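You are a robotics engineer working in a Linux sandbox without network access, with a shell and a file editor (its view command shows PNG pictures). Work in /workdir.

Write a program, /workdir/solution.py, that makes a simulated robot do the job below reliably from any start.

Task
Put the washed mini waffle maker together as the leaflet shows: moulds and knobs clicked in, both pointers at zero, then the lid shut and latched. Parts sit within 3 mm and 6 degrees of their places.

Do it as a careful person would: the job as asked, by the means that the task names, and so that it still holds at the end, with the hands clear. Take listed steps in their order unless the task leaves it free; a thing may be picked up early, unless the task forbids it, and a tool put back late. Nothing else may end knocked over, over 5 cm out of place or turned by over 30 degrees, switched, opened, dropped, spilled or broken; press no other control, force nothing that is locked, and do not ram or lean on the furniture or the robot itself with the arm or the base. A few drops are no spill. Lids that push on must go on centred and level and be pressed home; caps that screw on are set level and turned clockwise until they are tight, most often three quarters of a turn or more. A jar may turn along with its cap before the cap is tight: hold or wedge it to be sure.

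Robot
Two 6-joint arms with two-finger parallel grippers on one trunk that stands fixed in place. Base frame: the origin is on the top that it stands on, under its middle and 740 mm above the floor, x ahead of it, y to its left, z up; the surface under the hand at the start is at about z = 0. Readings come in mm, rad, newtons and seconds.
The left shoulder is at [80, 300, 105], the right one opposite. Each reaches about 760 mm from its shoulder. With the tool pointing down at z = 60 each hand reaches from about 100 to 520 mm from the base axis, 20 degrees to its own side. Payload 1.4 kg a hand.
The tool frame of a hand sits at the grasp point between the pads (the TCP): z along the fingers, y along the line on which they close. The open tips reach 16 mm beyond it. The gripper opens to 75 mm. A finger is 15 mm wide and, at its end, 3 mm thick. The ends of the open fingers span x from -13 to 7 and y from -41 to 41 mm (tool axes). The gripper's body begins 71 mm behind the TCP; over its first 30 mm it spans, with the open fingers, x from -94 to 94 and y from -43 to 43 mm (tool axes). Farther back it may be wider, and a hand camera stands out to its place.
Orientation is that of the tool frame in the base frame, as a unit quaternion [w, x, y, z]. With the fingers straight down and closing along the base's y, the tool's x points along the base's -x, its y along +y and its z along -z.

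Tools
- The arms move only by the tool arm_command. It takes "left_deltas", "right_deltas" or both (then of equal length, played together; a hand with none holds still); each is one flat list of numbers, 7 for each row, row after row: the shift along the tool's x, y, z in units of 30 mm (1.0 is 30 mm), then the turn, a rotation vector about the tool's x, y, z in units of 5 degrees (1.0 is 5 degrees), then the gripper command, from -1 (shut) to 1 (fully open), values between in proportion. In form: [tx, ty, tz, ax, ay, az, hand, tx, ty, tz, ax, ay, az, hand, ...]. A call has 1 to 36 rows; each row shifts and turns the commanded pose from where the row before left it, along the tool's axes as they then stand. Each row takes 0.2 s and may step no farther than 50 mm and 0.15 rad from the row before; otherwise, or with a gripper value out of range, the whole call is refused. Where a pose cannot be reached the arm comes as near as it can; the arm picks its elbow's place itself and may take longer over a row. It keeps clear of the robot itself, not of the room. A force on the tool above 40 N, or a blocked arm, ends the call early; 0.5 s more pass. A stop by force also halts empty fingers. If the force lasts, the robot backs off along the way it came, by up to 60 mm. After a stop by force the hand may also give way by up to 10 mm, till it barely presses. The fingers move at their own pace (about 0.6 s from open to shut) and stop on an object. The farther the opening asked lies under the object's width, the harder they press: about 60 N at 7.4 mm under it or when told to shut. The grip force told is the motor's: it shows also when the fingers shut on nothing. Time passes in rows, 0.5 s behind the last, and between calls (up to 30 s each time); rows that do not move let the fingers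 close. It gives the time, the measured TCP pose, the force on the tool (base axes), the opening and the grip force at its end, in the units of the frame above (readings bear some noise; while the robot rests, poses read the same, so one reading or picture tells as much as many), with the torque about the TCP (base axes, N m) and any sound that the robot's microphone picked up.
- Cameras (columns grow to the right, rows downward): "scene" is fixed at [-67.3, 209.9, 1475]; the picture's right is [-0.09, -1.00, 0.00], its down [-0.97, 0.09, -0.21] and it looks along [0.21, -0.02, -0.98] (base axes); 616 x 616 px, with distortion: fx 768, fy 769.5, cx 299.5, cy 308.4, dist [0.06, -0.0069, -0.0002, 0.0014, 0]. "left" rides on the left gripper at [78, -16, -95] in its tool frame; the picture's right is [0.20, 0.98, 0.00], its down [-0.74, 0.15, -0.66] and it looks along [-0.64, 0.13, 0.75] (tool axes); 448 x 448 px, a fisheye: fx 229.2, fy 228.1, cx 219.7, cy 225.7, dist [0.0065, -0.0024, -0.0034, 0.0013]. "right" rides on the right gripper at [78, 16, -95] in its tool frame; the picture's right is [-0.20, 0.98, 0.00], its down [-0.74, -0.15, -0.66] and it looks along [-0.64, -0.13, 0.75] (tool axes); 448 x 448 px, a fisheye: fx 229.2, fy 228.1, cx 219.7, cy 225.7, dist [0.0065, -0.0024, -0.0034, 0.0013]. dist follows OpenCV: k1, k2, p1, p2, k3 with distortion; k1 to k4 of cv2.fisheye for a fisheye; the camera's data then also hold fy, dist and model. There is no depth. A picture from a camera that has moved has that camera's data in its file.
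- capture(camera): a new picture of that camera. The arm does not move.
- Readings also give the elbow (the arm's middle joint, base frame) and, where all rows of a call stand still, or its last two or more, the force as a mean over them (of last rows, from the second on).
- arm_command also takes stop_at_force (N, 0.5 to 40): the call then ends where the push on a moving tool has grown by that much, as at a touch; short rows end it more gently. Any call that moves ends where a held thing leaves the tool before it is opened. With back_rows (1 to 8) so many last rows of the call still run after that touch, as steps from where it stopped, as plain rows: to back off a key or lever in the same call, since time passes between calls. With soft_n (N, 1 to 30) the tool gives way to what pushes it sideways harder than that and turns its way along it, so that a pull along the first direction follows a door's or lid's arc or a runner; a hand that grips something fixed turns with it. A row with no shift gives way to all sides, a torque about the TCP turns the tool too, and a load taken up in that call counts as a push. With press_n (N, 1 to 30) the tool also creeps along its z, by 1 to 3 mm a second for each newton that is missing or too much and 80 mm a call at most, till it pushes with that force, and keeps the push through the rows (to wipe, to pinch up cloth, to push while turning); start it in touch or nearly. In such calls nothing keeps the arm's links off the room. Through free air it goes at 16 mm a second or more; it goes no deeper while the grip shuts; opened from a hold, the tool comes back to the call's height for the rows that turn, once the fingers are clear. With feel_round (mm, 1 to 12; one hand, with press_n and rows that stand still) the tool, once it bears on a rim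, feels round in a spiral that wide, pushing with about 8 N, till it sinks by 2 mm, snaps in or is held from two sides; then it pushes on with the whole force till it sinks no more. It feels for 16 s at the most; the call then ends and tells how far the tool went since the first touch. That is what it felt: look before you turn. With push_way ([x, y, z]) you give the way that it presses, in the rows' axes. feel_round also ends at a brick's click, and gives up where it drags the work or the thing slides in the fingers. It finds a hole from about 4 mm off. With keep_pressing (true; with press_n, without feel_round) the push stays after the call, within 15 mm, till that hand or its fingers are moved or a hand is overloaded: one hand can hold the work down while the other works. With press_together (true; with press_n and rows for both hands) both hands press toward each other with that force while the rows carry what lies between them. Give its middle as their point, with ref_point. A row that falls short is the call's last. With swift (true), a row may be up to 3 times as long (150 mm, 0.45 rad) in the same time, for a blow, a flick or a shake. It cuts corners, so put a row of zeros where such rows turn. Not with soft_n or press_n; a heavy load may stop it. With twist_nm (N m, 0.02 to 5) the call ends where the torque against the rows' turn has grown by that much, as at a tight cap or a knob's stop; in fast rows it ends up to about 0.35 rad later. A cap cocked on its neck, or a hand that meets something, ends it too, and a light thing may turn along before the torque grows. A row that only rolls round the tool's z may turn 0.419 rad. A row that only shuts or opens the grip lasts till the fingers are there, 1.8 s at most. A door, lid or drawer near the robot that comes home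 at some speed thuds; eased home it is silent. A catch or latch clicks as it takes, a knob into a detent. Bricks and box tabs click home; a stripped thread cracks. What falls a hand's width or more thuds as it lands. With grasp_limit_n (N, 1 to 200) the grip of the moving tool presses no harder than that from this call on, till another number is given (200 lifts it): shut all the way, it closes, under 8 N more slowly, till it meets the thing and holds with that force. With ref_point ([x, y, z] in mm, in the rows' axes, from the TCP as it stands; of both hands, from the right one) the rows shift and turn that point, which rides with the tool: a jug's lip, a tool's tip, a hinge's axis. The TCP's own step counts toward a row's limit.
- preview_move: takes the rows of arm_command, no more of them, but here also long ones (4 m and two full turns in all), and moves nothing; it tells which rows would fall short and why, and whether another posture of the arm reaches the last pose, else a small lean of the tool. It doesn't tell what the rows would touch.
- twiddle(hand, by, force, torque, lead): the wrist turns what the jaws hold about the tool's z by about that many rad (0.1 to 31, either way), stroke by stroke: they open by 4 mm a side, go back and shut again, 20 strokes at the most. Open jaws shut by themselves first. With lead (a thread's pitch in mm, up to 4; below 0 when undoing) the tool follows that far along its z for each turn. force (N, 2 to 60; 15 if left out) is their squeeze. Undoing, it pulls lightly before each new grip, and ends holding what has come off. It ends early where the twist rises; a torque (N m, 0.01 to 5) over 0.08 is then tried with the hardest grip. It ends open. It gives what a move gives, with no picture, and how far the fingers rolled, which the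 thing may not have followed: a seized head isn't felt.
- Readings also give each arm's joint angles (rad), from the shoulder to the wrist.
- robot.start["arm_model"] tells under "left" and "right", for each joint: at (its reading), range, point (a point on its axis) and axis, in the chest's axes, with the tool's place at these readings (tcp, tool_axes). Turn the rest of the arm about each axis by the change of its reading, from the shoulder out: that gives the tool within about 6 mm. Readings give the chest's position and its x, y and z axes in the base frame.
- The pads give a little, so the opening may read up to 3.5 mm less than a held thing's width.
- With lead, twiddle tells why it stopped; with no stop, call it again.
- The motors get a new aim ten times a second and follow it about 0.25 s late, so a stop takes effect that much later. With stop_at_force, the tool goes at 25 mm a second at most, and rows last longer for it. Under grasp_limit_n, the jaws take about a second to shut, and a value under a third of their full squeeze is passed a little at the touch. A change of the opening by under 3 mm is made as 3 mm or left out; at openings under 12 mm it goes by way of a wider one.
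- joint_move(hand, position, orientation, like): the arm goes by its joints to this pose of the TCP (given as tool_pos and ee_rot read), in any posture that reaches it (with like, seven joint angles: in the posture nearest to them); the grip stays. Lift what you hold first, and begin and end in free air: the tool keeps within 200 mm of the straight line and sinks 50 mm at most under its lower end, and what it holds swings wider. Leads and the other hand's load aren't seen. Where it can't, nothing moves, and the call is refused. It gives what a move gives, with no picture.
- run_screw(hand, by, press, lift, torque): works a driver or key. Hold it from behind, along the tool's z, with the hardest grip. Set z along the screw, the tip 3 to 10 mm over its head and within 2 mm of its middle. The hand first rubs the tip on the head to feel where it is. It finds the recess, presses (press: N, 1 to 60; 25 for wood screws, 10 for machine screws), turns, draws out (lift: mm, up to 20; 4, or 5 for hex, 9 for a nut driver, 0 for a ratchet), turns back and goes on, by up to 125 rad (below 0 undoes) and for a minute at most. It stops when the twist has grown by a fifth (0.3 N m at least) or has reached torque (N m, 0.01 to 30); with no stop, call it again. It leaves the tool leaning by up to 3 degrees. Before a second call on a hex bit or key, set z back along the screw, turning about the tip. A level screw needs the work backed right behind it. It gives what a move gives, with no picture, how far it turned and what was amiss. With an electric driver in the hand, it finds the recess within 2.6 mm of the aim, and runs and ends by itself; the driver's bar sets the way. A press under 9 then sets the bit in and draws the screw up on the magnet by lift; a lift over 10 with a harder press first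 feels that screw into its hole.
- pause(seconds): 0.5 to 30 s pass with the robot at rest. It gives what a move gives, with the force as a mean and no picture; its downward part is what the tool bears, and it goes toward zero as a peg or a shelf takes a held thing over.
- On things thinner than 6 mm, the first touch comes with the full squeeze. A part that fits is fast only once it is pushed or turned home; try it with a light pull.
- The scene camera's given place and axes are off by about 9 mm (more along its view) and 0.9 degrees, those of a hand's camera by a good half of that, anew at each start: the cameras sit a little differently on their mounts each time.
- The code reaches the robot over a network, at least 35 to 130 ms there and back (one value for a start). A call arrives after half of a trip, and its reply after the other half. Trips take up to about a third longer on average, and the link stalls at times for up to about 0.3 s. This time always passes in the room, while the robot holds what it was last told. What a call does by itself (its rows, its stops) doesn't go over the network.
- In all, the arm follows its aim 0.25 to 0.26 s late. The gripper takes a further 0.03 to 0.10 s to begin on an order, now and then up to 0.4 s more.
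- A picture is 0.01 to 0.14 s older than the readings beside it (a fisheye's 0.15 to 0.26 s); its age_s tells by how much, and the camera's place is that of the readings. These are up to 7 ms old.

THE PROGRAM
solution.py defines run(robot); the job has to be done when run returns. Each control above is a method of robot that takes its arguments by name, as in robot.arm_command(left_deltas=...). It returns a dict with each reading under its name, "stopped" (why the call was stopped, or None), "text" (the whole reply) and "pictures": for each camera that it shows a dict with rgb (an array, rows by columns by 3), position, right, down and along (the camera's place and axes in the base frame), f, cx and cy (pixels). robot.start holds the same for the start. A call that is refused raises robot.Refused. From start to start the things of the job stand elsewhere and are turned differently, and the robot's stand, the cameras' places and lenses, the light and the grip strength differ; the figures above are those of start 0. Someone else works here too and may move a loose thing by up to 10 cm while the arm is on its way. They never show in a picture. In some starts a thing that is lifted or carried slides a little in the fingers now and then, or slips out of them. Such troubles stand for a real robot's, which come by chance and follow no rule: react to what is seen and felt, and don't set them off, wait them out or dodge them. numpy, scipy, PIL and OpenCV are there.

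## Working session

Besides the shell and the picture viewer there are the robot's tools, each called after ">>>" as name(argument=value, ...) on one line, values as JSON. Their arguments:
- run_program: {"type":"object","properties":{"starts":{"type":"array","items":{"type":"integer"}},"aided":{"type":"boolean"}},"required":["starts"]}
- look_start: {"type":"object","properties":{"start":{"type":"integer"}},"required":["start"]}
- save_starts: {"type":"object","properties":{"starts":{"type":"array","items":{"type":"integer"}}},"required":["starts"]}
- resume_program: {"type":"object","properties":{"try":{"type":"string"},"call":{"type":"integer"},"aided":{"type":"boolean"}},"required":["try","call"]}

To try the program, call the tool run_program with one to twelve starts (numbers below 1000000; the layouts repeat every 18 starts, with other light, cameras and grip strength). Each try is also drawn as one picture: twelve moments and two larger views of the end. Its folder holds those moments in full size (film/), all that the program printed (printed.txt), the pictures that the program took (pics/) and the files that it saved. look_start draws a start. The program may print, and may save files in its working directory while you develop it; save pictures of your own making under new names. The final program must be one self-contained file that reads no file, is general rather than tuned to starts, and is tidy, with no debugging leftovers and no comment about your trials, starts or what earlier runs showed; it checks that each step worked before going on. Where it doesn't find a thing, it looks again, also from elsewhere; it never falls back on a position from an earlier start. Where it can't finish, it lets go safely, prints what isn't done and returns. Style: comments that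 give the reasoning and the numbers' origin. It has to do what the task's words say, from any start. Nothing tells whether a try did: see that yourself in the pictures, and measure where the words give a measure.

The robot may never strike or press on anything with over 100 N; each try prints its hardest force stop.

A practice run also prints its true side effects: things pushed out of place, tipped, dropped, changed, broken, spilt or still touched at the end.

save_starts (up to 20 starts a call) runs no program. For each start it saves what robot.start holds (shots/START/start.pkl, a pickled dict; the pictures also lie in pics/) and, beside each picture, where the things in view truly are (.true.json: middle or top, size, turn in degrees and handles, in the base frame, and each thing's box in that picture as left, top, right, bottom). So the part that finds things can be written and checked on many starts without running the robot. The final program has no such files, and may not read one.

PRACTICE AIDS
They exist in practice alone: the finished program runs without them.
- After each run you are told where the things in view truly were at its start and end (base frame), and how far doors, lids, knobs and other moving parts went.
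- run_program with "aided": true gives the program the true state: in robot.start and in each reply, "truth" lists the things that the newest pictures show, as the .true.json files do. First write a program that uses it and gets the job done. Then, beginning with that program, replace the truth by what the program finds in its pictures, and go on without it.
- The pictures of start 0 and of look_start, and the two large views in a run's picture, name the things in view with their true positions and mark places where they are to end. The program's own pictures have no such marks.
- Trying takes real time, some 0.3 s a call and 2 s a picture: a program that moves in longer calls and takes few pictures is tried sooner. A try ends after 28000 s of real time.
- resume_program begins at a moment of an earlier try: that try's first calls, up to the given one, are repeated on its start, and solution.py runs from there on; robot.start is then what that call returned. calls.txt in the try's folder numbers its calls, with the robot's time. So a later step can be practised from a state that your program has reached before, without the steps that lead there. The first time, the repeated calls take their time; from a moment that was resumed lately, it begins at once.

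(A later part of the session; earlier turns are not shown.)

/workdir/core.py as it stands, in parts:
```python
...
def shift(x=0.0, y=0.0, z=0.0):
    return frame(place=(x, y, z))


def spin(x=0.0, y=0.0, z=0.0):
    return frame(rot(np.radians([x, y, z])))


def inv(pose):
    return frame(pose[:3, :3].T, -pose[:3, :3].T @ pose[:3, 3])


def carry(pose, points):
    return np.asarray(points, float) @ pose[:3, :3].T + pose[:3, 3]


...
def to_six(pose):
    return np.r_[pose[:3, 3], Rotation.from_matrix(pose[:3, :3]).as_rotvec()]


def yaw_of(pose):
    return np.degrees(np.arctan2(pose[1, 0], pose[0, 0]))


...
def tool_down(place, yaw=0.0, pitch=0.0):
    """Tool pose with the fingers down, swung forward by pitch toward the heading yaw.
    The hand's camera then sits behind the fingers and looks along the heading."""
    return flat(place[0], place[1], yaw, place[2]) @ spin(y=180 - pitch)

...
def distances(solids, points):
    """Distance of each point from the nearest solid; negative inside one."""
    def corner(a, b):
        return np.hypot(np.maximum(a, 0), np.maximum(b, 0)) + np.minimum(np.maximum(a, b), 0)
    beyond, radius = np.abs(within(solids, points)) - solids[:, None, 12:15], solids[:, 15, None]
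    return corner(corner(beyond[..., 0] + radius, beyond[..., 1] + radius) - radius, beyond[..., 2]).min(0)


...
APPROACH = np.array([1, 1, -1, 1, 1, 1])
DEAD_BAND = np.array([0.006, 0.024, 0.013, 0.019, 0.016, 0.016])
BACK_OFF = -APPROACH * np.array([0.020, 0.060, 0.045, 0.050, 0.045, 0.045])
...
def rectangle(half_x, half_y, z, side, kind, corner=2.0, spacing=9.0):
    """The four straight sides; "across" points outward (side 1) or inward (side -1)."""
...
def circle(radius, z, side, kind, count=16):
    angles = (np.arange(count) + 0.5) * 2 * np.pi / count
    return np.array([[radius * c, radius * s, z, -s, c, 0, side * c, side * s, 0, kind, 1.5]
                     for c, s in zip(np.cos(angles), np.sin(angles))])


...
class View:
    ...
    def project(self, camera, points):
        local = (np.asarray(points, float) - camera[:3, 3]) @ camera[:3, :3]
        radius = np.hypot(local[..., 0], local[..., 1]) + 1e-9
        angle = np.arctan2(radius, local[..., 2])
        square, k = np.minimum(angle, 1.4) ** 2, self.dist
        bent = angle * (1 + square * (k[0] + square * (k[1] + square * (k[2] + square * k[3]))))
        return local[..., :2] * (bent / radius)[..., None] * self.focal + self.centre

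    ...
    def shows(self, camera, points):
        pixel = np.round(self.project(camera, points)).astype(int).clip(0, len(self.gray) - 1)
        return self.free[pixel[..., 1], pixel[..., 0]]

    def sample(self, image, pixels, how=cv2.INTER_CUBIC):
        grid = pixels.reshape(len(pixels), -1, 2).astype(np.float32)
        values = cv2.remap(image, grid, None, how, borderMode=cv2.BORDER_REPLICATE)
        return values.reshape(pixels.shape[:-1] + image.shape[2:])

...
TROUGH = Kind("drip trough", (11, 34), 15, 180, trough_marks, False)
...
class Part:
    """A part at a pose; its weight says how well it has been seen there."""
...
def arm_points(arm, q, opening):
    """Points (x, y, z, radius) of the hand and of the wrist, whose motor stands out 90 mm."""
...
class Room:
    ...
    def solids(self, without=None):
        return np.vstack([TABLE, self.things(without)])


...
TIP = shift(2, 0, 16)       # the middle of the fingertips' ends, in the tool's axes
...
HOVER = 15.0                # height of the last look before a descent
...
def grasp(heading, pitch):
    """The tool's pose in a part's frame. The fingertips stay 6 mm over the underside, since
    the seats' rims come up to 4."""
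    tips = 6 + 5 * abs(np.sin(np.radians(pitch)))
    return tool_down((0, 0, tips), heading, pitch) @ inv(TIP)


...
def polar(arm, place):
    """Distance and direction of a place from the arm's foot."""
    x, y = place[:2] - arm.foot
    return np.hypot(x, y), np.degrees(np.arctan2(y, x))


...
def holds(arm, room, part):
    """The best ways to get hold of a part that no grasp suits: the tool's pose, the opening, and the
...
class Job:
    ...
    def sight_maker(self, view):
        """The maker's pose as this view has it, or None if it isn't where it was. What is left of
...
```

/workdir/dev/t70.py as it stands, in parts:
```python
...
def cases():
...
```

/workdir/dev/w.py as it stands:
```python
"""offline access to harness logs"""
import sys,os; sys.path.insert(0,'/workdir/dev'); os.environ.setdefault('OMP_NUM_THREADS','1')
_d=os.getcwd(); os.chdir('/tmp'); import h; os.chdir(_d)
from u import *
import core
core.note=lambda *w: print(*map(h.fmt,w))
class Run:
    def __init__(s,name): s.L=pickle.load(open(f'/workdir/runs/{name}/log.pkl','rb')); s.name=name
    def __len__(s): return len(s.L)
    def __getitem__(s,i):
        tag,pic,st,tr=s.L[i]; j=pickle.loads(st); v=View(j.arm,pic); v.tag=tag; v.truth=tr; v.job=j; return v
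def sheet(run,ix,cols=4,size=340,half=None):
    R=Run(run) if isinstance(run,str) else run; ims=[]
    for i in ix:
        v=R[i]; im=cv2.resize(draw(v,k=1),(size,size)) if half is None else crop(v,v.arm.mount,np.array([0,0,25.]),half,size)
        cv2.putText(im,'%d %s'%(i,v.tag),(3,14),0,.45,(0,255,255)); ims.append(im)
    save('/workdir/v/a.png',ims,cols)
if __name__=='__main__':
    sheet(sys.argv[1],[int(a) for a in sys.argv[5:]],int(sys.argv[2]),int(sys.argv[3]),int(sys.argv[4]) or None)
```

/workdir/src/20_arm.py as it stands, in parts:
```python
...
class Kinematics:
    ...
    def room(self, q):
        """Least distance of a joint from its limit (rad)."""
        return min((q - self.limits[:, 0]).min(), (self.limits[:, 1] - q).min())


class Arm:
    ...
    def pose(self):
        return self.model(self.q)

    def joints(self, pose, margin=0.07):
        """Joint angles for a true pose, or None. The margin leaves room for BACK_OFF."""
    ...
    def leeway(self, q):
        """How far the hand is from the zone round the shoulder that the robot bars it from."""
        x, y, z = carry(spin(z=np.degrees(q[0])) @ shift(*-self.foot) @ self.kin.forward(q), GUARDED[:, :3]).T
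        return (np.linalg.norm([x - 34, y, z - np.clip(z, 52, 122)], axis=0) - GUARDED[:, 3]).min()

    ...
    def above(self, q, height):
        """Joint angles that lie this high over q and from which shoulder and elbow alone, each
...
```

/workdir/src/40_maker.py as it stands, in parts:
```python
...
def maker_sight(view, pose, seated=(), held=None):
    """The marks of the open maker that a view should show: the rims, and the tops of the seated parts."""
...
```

View /workdir/v/a.png

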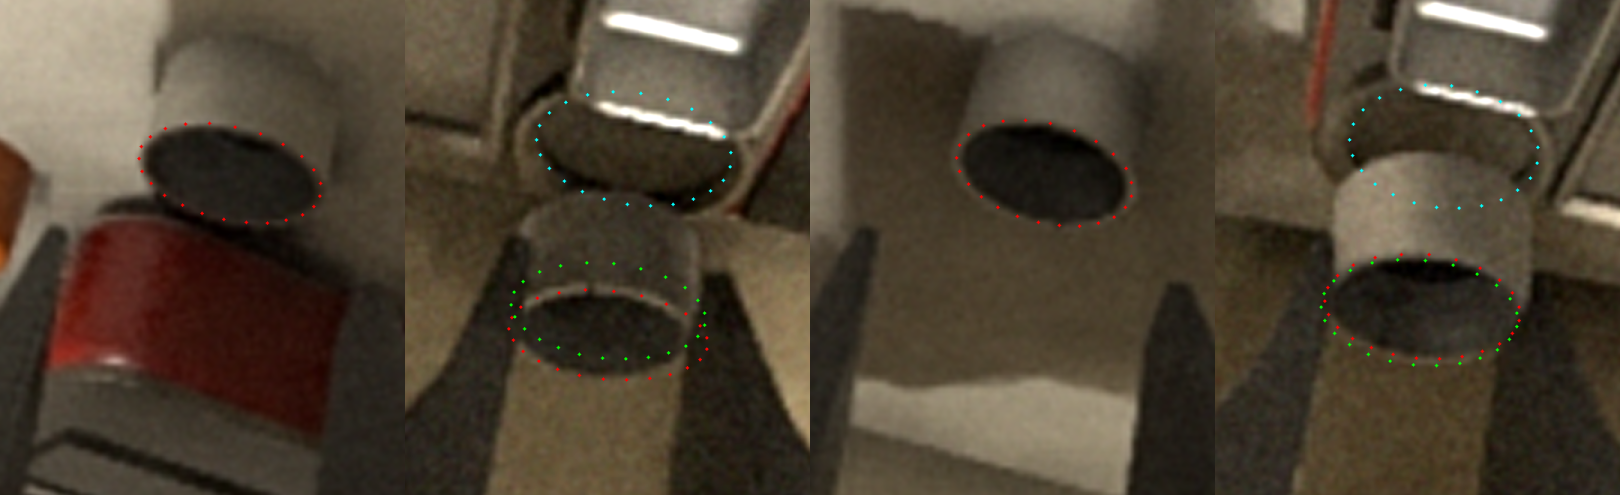

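```bash
cd /workdir/dev
cat > t74.py <<'E'
from t70 import *
import multiprocessing as mp
D=[]
for s,i,v,kind,seat,b,tag in cases():
    if (s,i) in((54,65),(54,66)): continue
    M=v.job.sight_maker(v); D.append((s,i,v,kind,M@seat@shift(z=-1),b,tag))
def lies(kind):
    L=[np.eye(4)]
    for h in range(0,360,30 if kind is CUP else 90):
        half=kind.half[int(h%180==90)]
        for e in (1.2,2.2,3.2): L.append(spin(z=h)@shift(e,0,2)@spin(y=-np.degrees(4.3/(2*half-e)))@spin(z=-h))
        for e in (4,5.5,7): L.append(spin(z=h)@shift(e,0,4)@spin(z=-h))
    return np.array(L)
def work(par):
    px,W,C,bl,jit=par; out=[]
    for s,i,v,kind,P,b,tag in D:
        ring=circle(12.4,16,1,0,48) if kind is CUP else rectangle(10.4,33.4,15,1,0,2,2)
        ring=ring[v.shows(v.camera,carry(P,ring[:,:3]))]
        light=np.log(v.gray+10); light=cv2.GaussianBlur(light,(0,0),bl) if bl else light
        loc=inv(P)@v.camera; p0=v.project(loc,ring[:,:3]); t=v.project(loc,ring[:,:3]+ring[:,3:6]*.1)-p0; n=t[:,::-1]*[-1,1]; n/=np.linalg.norm(n,axis=1,keepdims=True)
        n*=np.sign(((v.project(loc,ring[:,:3]+ring[:,6:9]*.1)-p0)*n).sum(1))[:,None]
        L=lies(kind); pix=v.project(loc,np.einsum('hij,mj->hmi',L[:,:3,:3],ring[:,:3])+L[:,None,:3,3])
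        sc=[]
        for dx in np.linspace(-jit,jit,5):
            for dy in np.linspace(-jit,jit,5):
                a,m,o=(v.sample(light,pix+[dx,dy]+k*px*n,cv2.INTER_LINEAR) for k in(-1,0,1))
                sc.append((np.tanh((m-a)/C)+W*np.tanh((m-o)/C)).mean(1)/(1+W))
        sc=np.max(sc,0); out.append((sc[0],sc[1:].max(),b,kind is CUP))
    o=np.array(out,float); d=o[:,0]-o[:,1]; s=np.sort(d[o[:,2]==0]); t=np.sort(d[o[:,2]==1])[::-1]
    return '%s seated %s med %.2f minscore %.2f | tilted %s med %.2f  d\' %.2f'%(par,s[:3].round(2).tolist(),np.median(s),o[o[:,2]==0,0].min(),t[:3].round(2).tolist(),np.median(t),(s.mean()-t.mean())/np.hypot(s.std(),t.std()))
if __name__=='__main__':
    P=[(2,1,.1,.5,1),(1.5,1,.1,.5,1),(2.6,1,.1,.5,1),(2,.5,.1,.5,1),(2,1,.05,.5,1),(2,1,.2,.5,1),(2,1,.1,0,1),(2,1,.1,.5,1.5),(2,1,.1,.5,.6),(1.5,1,.1,0,1),(1.2,1,.05,.4,1),(1.5,1,.1,0,1.5)]
    for o in mp.Pool(2).map(work,P): print(o)
E
python t74.py
```

```text
(2, 1, 0.1, 0.5, 1) seated [-0.21, -0.21, -0.14] med 0.13 minscore 0.46 | tilted [-0.08, -0.08, -0.09] med -0.25  d' 1.96
(1.5, 1, 0.1, 0.5, 1) seated [-0.35, -0.24, -0.18] med 0.21 minscore 0.31 | tilted [-0.06, -0.11, -0.14] med -0.25  d' 2.00
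(2.6, 1, 0.1, 0.5, 1) seated [-0.17, -0.13, -0.12] med 0.09 minscore 0.48 | tilted [-0.04, -0.05, -0.08] med -0.23  d' 1.97
(2, 0.5, 0.1, 0.5, 1) seated [-0.18, -0.17, -0.14] med 0.16 minscore 0.28 | tilted [-0.11, -0.15, -0.15] med -0.27  d' 2.19
(2, 1, 0.05, 0.5, 1) seated [-0.24, -0.23, -0.18] med 0.13 minscore 0.47 | tilted [-0.06, -0.09, -0.12] med -0.23  d' 1.82
(2, 1, 0.2, 0.5, 1) seated [-0.21, -0.13, -0.11] med 0.15 minscore 0.39 | tilted [-0.05, -0.07, -0.09] med -0.25  d' 2.13
(2, 1, 0.1, 0, 1) seated [-0.25, -0.18, -0.13] med 0.16 minscore 0.47 | tilted [-0.07, -0.1, -0.1] med -0.26  d' 2.03
(2, 1, 0.1, 0.5, 1.5) seated [-0.14, -0.08, -0.06] med 0.13 minscore 0.44 | tilted [-0.04, -0.08, -0.09] med -0.23  d' 2.18
(2, 1, 0.1, 0.5, 0.6) seated [-0.65, -0.37, -0.33] med 0.13 minscore 0.21 | tilted [-0.09, -0.1, -0.13] med -0.26  d' 1.48
(1.5, 1, 0.1, 0, 1) seated [-0.39, -0.24, -0.19] med 0.23 minscore 0.31 | tilted [-0.07, -0.16, -0.16] med -0.26  d' 2.06
(1.2, 1, 0.05, 0.4, 1) seated [-0.42, -0.32, -0.25] med 0.24 minscore 0.26 | tilted [-0.07, -0.09, -0.14] med -0.25  d' 1.83
(1.5, 1, 0.1, 0, 1.5) seated [-0.12, -0.03, -0.0] med 0.19 minscore 0.41 | tilted [-0.01, -0.08, -0.09] med -0.24  d' 2.52
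```

```bash
cd /workdir/dev; cat > t75.py <<'E'
from t70 import *
o=''
for s,i,v,kind,seat,b,tag in cases():
    if (s,i) in((54,65),(54,66)) or b or kind is not CUP: continue
    j=v.job; room=j.room
    f=Fit(lambda pose:[maker_sight(v,pose,room.seated+[Part(kind,seat)],None)],room.maker,(6,6,3,1,1,1.5),(10,6,4,3,2,2)); P=f.pose@seat@shift(z=-1)
    ring=circle(12.4,16,1,0,48); light=np.log(v.gray+10); loc=inv(P)@v.camera; p0=v.project(loc,ring[:,:3]); n=v.project(loc,ring[:,:3]+ring[:,6:9]*.1)-p0; n/=np.linalg.norm(n,axis=1,keepdims=True)
    best=[]
    for dx in np.arange(-2.5,2.6,.25):
        for dy in np.arange(-2.5,2.6,.25):
            pix=v.project(loc,ring[:,:3]+[dx,dy,0]); a,m,oo=(v.sample(light,(pix+k*1.5*n)[None],cv2.INTER_LINEAR) for k in(-1,0,1)); best.append(((np.tanh((m-a)/.1)+np.tanh((m-oo)/.1)).mean()/2,dx,dy))
    b=max(best); e=loc[:3,3]-[0,0,16]
    o+='%d/%d %s n%d az%.0f el%.0f %.2f (%.1f %.1f)\n'%(s,i,seat[:2,3].round().astype(int).tolist(),f.count,np.degrees(np.arctan2(-e[1],-e[0])),np.degrees(np.arctan2(e[2],np.hypot(*e[:2]))),*b)
print(o)
E
python t75.py; sed -n '1,62p' ../src/40_maker.py
```

```text
54/50 [-84, -58] n158 az86 el49 0.70 (0.0 0.8)
54/51 [-84, -58] n190 az88 el59 0.91 (-0.2 0.8)
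60/62 [-84, -58] n158 az84 el48 0.77 (0.5 1.0)
60/63 [-84, -58] n191 az85 el56 0.89 (0.0 1.0)
60/83 [84, 58] n164 az-68 el74 0.80 (-0.2 -0.2)
60/84 [84, 58] n169 az-65 el78 0.66 (0.2 -0.2)
65/57 [-84, 58] n82 az-62 el69 0.45 (0.2 -0.2)
65/58 [-84, 58] n84 az-67 el73 0.68 (0.5 -0.5)
65/70 [84, 58] n110 az82 el32 0.75 (0.8 2.0)
65/71 [84, 58] n136 az83 el43 0.71 (0.5 2.0)
69/37 [84, -58] n146 az84 el46 0.80 (0.2 1.2)
69/38 [84, -58] n170 az87 el54 0.94 (0.2 0.8)
69/46 [-84, -58] n176 az87 el50 0.65 (-0.2 1.2)
69/47 [-84, -58] n184 az89 el59 0.94 (0.0 1.0)
69/56 [-84, 58] n90 az-33 el49 0.66 (0.8 -0.5)
69/57 [-84, 58] n103 az-35 el56 0.96 (1.0 -0.8)
69/67 [84, 58] n93 az70 el33 0.62 (0.5 1.5)
69/68 [84, 58] n109 az71 el46 0.63 (0.5 1.2)
160/94 [-84, -58] n476 az144 el53 0.86 (-0.2 0.8)
160/99 [-84, 58] n415 az-19 el58 0.54 (0.5 0.2)
165/89 [-84, -58] n489 az146 el54 0.82 (-0.2 -0.2)
165/90 [-84, -58] n630 az35 el55 0.85 (0.8 0.0)
165/91 [-84, -58] n449 az-34 el55 0.81 (1.0 -1.0)


# --------------------------------------------------------------------------- the maker
# Its frame: origin on the table under the middle of the base's four mould seats, x away from the
# panel, y away from the lid. The sizes were measured from pictures of it.

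FLOOR = 37.0                # height of the plates, on which the parts sit
RIM = 3.0                   # height of the rims round the seats
LID_SEATS = shift(0.5, -183.3, -0.8)
HINGE = shift(0, -91.7, 51)
LATCH = shift(-116.5, 0, 46.5)      # the hinge of the latch's flap, which lies open toward -x
HINGE_BLOCKS = solid(np.eye(4), (-90, 98), (-105, -78), (20, 56))
LEAN = 28.0                 # the leaflets' lean from upright
CORNERS = [(1, 1), (1, -1), (-1, 1), (-1, -1)]


def seat_marks():
    """The walls of the seats' rims, which show as dark lines."""
    z = FLOOR + RIM / 2
    mould = np.vstack([rectangle(27.35, 27.35, z, -1, LINE), rectangle(30.05, 30.05, z, 1, LINE)])
    cup = np.vstack([circle(13.4, z, -1, LINE, 14), circle(15.9, z, 1, LINE, 14)])
    trough = np.vstack([rectangle(11.35, 34.45, z, -1, LINE), rectangle(14.0, 37.05, z, 1, LINE)])
    return np.vstack([moved(shift(35 * x, 35 * y), mould) for x, y in CORNERS] +
                     [moved(LID_SEATS @ shift(35 * x, 35 * y), mould) for x, y in CORNERS] +
                     [moved(shift(84 * x, 57.8 * y), cup) for x, y in CORNERS] +
                     [moved(shift(84 * x), trough) for x in (1, -1)])


SEAT_MARKS = seat_marks()


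def maker_sight(view, pose, seated=(), held=None):
    """The marks of the open maker that a view should show: the rims, and the tops of the seated parts."""
    local = inv(pose) @ view.camera
    eye = local[:3, 3]
    solids = [HINGE_BLOCKS] + ([held.solid(inv(pose) @ view.arm.model(view.q), 2)] if held else [])
    parts = [part.solid(grow=1) for part in seated]
    # A wall shows as a line only if it is about half a pixel wide or more.
    wide = facing(SEAT_MARKS, eye) * RIM * view.focal[0] / np.linalg.norm(SEAT_MARKS[:, :3] - eye, axis=1)
    groups = [(SEAT_MARKS[wide > 0.55], parts)]
    for i, part in enumerate(seated):
        marks = part.kind.marks(carry(inv(part.pose), eye))
        groups.append((moved(part.pose, marks[marks[:, 2] > 5]), parts[:i] + parts[i + 1:]))
    marks = np.vstack([marks[~hidden(np.array(solids + others), eye, marks[:, :3])] for marks, others in groups])
    return view, view.camera, marks[view.shows(local, marks[:, :3])]


def plan_view(view, camera, centre, half, z, step):
    """Pixels of the points of a level square grid; rows run along x, columns along y."""
    offsets = np.arange(-half, half + step / 2, step)
    x, y = np.meshgrid(centre[0] + offsets, centre[1] + offsets, indexing="ij")
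    points = np.stack([x, y, np.full_like(x, z)], -1)
    return points, view.project(camera, points)


def search_maker(view, seated=(), held=None):
    """Find the maker anywhere in a view: match the pattern of its rims, seen from above, then fit."""
    step, half = 2.0, 380
    points, pixels = plan_view(view, view.camera, view.arm.model(view.q)[:2, 3], half, FLOOR, step)
    log = np.log(view.gray + 10)
    lines = np.clip(cv2.morphologyEx(cv2.GaussianBlur(log, (0, 0), 0.7), cv2.MORPH_BLACKHAT, np.ones((5, 5))), 0, 0.25)
    seen = view.shows(view.camera, points)
    plan = view.sample(cv2.GaussianBlur(lines, (0, 0), 0.7), pixels, cv2.INTER_LINEAR) * seen
```

```bash
cd /workdir/dev; sed -i 's/M@seat@shift(z=-1)/M@seat@shift(.3,0,.1)/; s/^    P=\[.*/    P=[(2,1,.1,.5,1),(1.5,1,.1,0,1),(1.5,1,.1,0,.6),(1.5,.5,.15,.4,.8),(1.5,1,.2,0,.8),(1.2,1,.1,0,.8),(1.5,1,.1,0,1.4)]/' t74.py; python t74.py
```

```text
(2, 1, 0.1, 0.5, 1) seated [-0.16, -0.06, -0.06] med 0.15 minscore 0.43 | tilted [-0.01, -0.1, -0.11] med -0.23  d' 2.21
(1.5, 1, 0.1, 0, 1) seated [-0.13, -0.06, -0.06] med 0.24 minscore 0.41 | tilted [-0.05, -0.06, -0.08] med -0.25  d' 2.40
(1.5, 1, 0.1, 0, 0.6) seated [-0.25, -0.18, -0.15] med 0.24 minscore 0.28 | tilted [0.02, -0.06, -0.09] med -0.25  d' 2.04
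(1.5, 0.5, 0.15, 0.4, 0.8) seated [-0.14, -0.1, -0.08] med 0.26 minscore 0.20 | tilted [0.01, -0.01, -0.03] med -0.25  d' 2.31
(1.5, 1, 0.2, 0, 0.8) seated [-0.11, -0.09, -0.09] med 0.24 minscore 0.35 | tilted [-0.01, -0.06, -0.07] med -0.23  d' 2.37
(1.2, 1, 0.1, 0, 0.8) seated [-0.14, -0.09, -0.08] med 0.25 minscore 0.36 | tilted [0.01, -0.06, -0.07] med -0.24  d' 2.31
(1.5, 1, 0.1, 0, 1.4) seated [-0.15, -0.06, -0.03] med 0.23 minscore 0.39 | tilted [-0.04, -0.04, -0.05] med -0.25  d' 2.42
```

```bash
cd /workdir/dev; cat > t76.py <<'E'
from w import *
R=Run('038_start60'); j=R[28].job; arm,room=j.arm,j.room
print([(i,R.L[i][0][:7]) for i in range(26,48) if R.L[i][0][:4]!='look'], np.degrees(arm.offsets).round(1), to_six(arm.base)*[1,1,1,57,57,57])
p=min((p for p in room.loose if p.kind is TROUGH),key=lambda p:polar(arm,p.pose[:3,3])[0]); print(p.pose[:3,3],yaw_of(p.pose),p.weight,len(holds(arm,room,p)))
S=room.solids(without=p); az=polar(arm,p.pose[:3,3])[1]
def ev(pose,op):
    q=arm.joints(pose,.1)
    if q is None: return None
    b=arm.above(q,HOVER)+BACK_OFF+APPROACH*DEAD_BAND; P=arm_points(arm,q,op); c=[(distances(S[i:i+1],P[:,:3])-P[:,3]).min() for i in range(len(S))]
    return min(arm.leeway(q),arm.leeway(b)),min(c),np.argmin(c),np.degrees(q[5])
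L=[]
for y,heading,askew,pitch,tilt in itertools.product((0,22,-22),(90,270),range(-40,41,8),range(-48,43,6),(0,10,-10,20,-20)):
    op=22/np.cos(np.radians(askew))+24*abs(np.tan(np.radians(askew)))+12; hi=max(op/2*abs(np.sin(np.radians(tilt)))-3,0)
    r=ev(p.pose@shift(0,y)@spin(z=askew)@shift(z=hi)@spin(z=heading)@spin(x=tilt)@grasp(0,pitch),op)
    if r and r[1]>-8: L.append((*r,y,heading,askew,pitch,tilt))
L.sort(reverse=True); print('pinch'); print(np.array(L[:5]).round()); print(np.array([l for l in L if l[1]>0][:3]).round())
L=[]
for y,lean,swing,roll in itertools.product((0,20,-20),range(-54,19,6),(0,20,-20,40,-40),range(-120,121,15)):
    r=ev(tool_down(carry(p.pose,(0,y,7)),az+swing,lean)@spin(z=roll)@inv(TIP),0)
    if r and r[1]>0: L.append((*r,y,lean,swing,roll))
L.sort(reverse=True); print('hook'); 
for m in (12,18,24,30,36): print(np.array([l for l in L if l[5]>=-m][:1]).round())
E
python t76.py
```

```text
[(26, 'tr<put'), (27, 'tr<put'), (28, 'install'), (29, 'inspect'), (45, 'inspect'), (46, 'inspect'), (47, 'inspect')] [-0.  -0.1  0.1  3.2  1.  -6.2] [ 0.    0.   -4.7   0.29 -0.1   0.  ]
[133.91 318.34   1.15] 2.0529170257152787 4.218549333593984 25
pinch
[[ 12.  -7.  12.  14.  22.  90. -32. -42.   0.]
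 [ 12.  -3.   0.  23.  22.  90. -40. -36.  10.]
 [ 11.  -2.   7.  15.  22.  90. -32. -36.   0.]
 [ 11.  -6.  12.  26.  22.  90. -32. -36.  10.]
 [ 10.   2.   0.  35.  22.  90. -40. -30.  20.]]
[[ 10.   2.   0.  35.  22.  90. -40. -30.  20.]
 [ 10.   4.   0.  24.  22.  90. -40. -30.  10.]
 [  8.   2.   7.  39.  22.  90. -24. -30.  20.]]
hook
[[  5.   5.   3.  19.  20. -12.  40.   0.]]
[[  5.   5.   3.  19.  20. -12.  40.   0.]]
[[  5.   5.   3.  19.  20. -12.  40.   0.]]
[[ 10.   5.   0.  26.  20. -30.   0. -30.]]
[[ 12.   0.   0.  20.  20. -36.  20. -15.]]
```

```bash
cd /workdir/runs; grep -B7 -A12 "fingers missed" 038_start54/notes.txt | grep -v TEXT | cut -c1-110; for s in 54 60 65 69; do echo == $s; awk '/heat knob \[/{c=1} /pinch/{if(c)exit} c' 038_start$s/notes.txt | grep "knob\|press\|down" | grep -v STATE | cut -d' ' -f3- | cut -c1-90; done; echo; awk '/ flap \(/{c=1} c' 038_start69/notes.txt | cut -c1-105 | head -42
```

```text
63 p23   maker 0.91 143 [ 1.   0.7  2.1  0.1 -0.5  0. ] [0.3 0.2 0.3]
63 p23   sits drip trough 0.68 25 [ 0.6 -0.4] -0.53
63 p23 STATE drip trough t 159.80
65 p24 lift to [296.6  76.8]
65 p24 hold drip trough [141.2 269.1] 46.77 [-17.5  25.4 113.8]
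67 p25   refit 0.86 31 [-0.2 -0.7  1.   0.   0.   0.1]
70 p25   gripped 0.00
70 p25 TROUBLE the fingers missed the drip trough
76 p26 lift to [295.2  76.6]
76 p26 hold drip trough [141.6 288.1] 41.77 [-15.3  25.9 106. ]
78 p27   refit 0.86 31 [ 0.4 -0.1  0.4  0.  -0.  -0.6]
81 p27   gripped 21.40
95 p28 drip trough [-84.   0.] from [300.1 120. ] cost 4.31 pitch 5.00
97 p29   refit 0.82 42 [-0.8  3.3 -0.7 -0.  -0.1 -0.3]
101 p29   gripped 67.70 [ 1.2  0.6  0.4  0.2  0.3 -0.3]
103 p30   held 0.89 39 4 [-0.1  0.   1.5  0.   1.3 -0.7]
103 p30   maker 0.91 192 [-0.3 -0.3  0.   0.  -0.2 -0.1] [0.3 0.1 0.2]
105 p31   held 0.68 30 4 [-0.2  0.   0.3  0.1  1.2 -0.4]
105 p31   maker 0.88 166 [-0.   0.4 -0.2 -0.  -0.1  0. ] [0.3 0.2 0.2]
== 54
heat knob [-130.    46.6] from [301.7 203. ] cost 12.87 pitch 5.00
  down [0.1 0.  0.7 0.4 0.1 0.1]
  press 12 [ 0.2  1.7 -0.7  0.9  0.5  0.3] 0
  press 20 [-0.4  2.1 -2.6  2.   1.2  0.1] 1
  sits heat knob 0.86 32 [ 0.6 -0.8] -0.91
  hint timer knob 0.77 30 1.88
timer knob [-130.   -46.6] from [235.  129.7] cost 4.84 pitch 5.00
  down [-0.   0.1  0.7  0.2  0.3  0.4]
  press 12 [ 0.2  1.1 -1.   0.2  0.3  0.4] 0
  press 20 [-0.4  1.  -2.4  0.2  0.3  0.8] 1
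  sits timer knob 0.93 37 [-0.2 -0.2] 0.04
== 60
heat knob [-130.    46.6] from [216.8 192. ] cost 6.81 pitch 0.00
  down [-0.7 -0.3  1.4  0.   0.3  0.3]
  press 12 [-0.1  0.7  0.   0.5  0.7  0.5] 0
  press 20 [-1.4  1.7 -1.4  1.5  1.7  0.5] 0
  press 25 [-1.7  1.3 -2.9  1.7  1.8  0.6] 1
  sits heat knob 0.74 29 [-0.2 -0.2] -0.18
timer knob [-130.   -46.6] from [265.2 156.3] cost 3.78 pitch 5.00
  down [-1.  -0.8  2.3  0.   0.1 -0.1]
  press 12 [-0.4 -0.1  0.7  0.1  0.3  0. ] 0
  press 20 [-0.3 -0.7 -0.8  0.1  0.3  0.3] 1
  sits timer knob 0.90 36 [-0.1 -0. ] 0.16
== 65
heat knob [-130.    46.6] from [223.4 184. ] cost 6.54 pitch 0.00
  down [-0.9 -0.7  3.5  0.2  0.   0.3]
  press 12 [-0.6  0.7  2.2  0.7  0.1  0.1] 0
  press 20 [-4.3  1.3 -1.4  1.5  1.1  0. ] 0
  press 25 [-5.   0.9 -2.8  2.1  1.1  0.3] 0
  press 30 [-6.1  0.4 -4.4  2.8  1.2  0.3] 0
  down [ 0.8 -1.5  4.7  0.   0.2  0.2]
  press 12 [ 0.7 -0.4  3.9  0.6  0.6  0.2] 0
  press 20 [-0.1  0.1  3.2  1.7  0.5  0. ] 0
  press 25 [-0.5 -0.   2.5  2.2  0.3  0.2] 0
  press 30 [-1.5 -1.   0.8  2.8  0.5  0.1] 0
  down [-1.5  0.1  4.7  0.3  0.3 -0. ]
  press 12 [-1.9  1.4  3.8  0.9  0.7 -0.1] 0
  press 20 [-1.5  1.3  2.7  1.6  0.8 -0.2] 0
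  press 25 [-1.3  0.6  1.3  2.3  0.7 -0.5] 0
  press 30 [-0.4 -0.2 -4.9  2.4  0.4 -0.5] 1
  sits heat knob 0.76 29 [-0.  -0.6] 4.46
timer knob [-130.   -46.6] from [282.6 142. ] cost 2.75 pitch 5.00
  down [-0.4 -0.3  0.3 -0.1  0.2  0.2]
  press 12 [ 0.1  0.3 -0.9  0.   0.2  0.1] 0
  press 20 [ 0.2  0.3 -2.1  0.4 -0.   0.2] 1
  sits timer knob 1.00 39 [-0.2  0.2] -0.29
== 69
hold heat knob [168.1 248.1] 39.00 [-4.7 35.8 14.5]
  hint heat knob 0.65 24 0.68
heat knob [-130.    46.6] from [241.6 216.2] cost 5.14 pitch 5.00
  down [-1.7  0.1  3.5  0.3  0.4  0.2]
  press 12 [-1.5  0.8  2.6  0.6  0.4  0.4] 0
  press 20 [-1.8  1.   1.9  1.   0.2  0.4] 0
  press 25 [-2.4  0.2  0.3  1.2  0.   0.4] 1
  sits heat knob 0.80 32 [-0.1  0.1] -1.12
  hint timer knob 0.72 29 0.68
timer knob [-130.   -46.6] from [266.9 143.8] cost 7.19 pitch 5.00
  down [-0.6 -0.1  1.9 -0.   0.1 -0.1]
  press 12 [-0.2  1.1 -0.4  0.2  0.1 -0.2] 0
  press 20 [ 0.1  0.4 -1.3  0.3 -0.1 -0.2] 1
  sits timer knob 0.97 38 [ 0.1 -0.2] -0.11

378 p98 flap (0 25)
380 p99   knobs 0.92 76 8 [ 2.1 -0.5  0.5  0.1  0.  -0.4]
383 p99 pinch 29.90 [-0.2  0.5 -1.6 -0.2  0.3 -0.2]
384 p99   flap 2.19 a 3.75 r 0.72 y 0.97 [ 1.8 -0.4 -3.9] 29.90
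385 p99   flap 5.22 a 4.06 r 0.28 y 0.14 [-1.1 -0.7 -5.8] 29.90
386 p99   flap 5.10 a 4.33 r 0.29 y 0.14 [ 0.3  2.2 -5.5] 29.90
387 p99   flap 4.99 a 4.55 r 0.20 y 0.03 [-0.4  4.  -6.7] 29.90
388 p99   flap 6.49 a 8.94 r 0.09 y 0.01 [-0.3  3.2 -9.4] 29.90
389 p99   flap 4.77 a 12.89 r 0.29 y 0.21 [  0.7   3.5 -11.2] 29.90
390 p99   flap 2.50 a 18.90 r 0.56 y -1.01 [ 0.3  4.1 -8.7] 29.90
391 p99   flap 2.44 a 28.08 r 1.06 y -1.32 [-1.  -0.3 -8.7] 29.90
392 p99   flap 2.40 a 37.43 r 1.60 y -1.32 [-2.8 -0.1 -9.3] 29.90
393 p99   flap 2.79 a 46.03 r 2.20 y -1.42 [-4.3 -2.2 -9.1] 29.90
394 p99   flap 3.68 a 49.21 r 2.19 y -1.01 [-4.4 -2.8 -8.4] 29.60
402 p100   knobs 0.87 66 6 [-0.7 -0.8  0.  -0.  -0.   0.6]
405 p100   push 6.62 [-142.5   -2.4   58.7] 13.13 [-2.4 -2.6 -1.4]
406 p100   push 2.93 [-140.4   -0.1   62. ] 13.62 [-2.4 -1.2 -1.5]
407 p100   push 3.94 [-140.    -0.5   64.6] 13.59 [-2.1  0.2 -3. ]
408 p100   push 3.07 [-139.9   -0.6   65.6] 13.49 [-0.9 -0.4 -2.9]
409 p100   push 1.30 [-138.8   -0.3   67. ] 13.69 [-1.  -0.1 -2.8]
410 p100   push 0.87 [-135.6   -0.3   71.2] 13.90 [-3.7 -0.4 -3.5]
411 p100   push 1.46 [-132.2   -0.5   74.2] 14.18 [-3.5 -1.5 -2.9]
412 p100   push 1.63 [-127.1   -0.    76.7] 14.25 [-4.2 -1.7 -2.6]
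413 p100   push 2.29 [-122.6    0.3   78.5] 14.23 [-5.7 -2.2 -0.6]
414 p100   push 1.23 [-119.2    1.1   77.6] 13.85 [-5.6 -2.2 -1.3]
415 p100   push 8.15 [-118.3    1.3   77.3] 11.97 [-6.3 -3.1  1.7]
416 p100   push 7.69 [-117.9    1.4   77.2] 10.95 [-7.9 -2.   3. ]
417 p100   push 7.19 [-117.5    1.5   77.3] 9.88 [-10.2  -2.9   4.1]
418 p100   push 6.85 [-117.2    1.2   77.4] 9.73 [-7.9  0.7  0.9]
419 p100   push 6.42 [-116.8    1.2   77.2] 9.22 [-10.   -1.1   2.8]
420 p100   push 6.08 [-116.5    1.1   77.1] 8.35 [-10.    0.4   3.1]
421 p100   push 5.63 [-116.1    1.2   77.1] 7.43 [-10.8   1.3   3.6]
422 p100   push 5.36 [-115.8    1.2   77.1] 6.88 [-11.6   0.4   4.2]
423 p100   push 5.16 [-115.6    1.2   77. ] 6.26 [-11.    1.4   5.1]
424 p100   push 4.96 [-115.5    1.1   76.9] 5.45 [-10.9   0.8   5.8]
425 p100   push 4.85 [-115.4    1.1   76.9] 5.35 [-11.6   2.9   6.5]
426 p100   push 4.75 [-115.3    1.1   76.8] 5.25 [-11.2  -0.1   6.3]
427 p100   push 4.54 [-115.3    1.    76.5] 4.64 [-11.6   1.4   6.7]
428 p100   push 4.41 [-115.2    1.    76.4] 4.44 [-11.9   1.5   8.1]
429 p100   push 4.26 [-115.     1.    76.4] 3.93 [-11.8   1.9   7.9]
430 p100   push 4.13 [-114.9    0.9   76.4] 3.68 [-12.4   2.9   8.9]
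431 p100   push 4.03 [-114.8    0.9   76.3] 3.63 [-13.    1.2   8.6]
```

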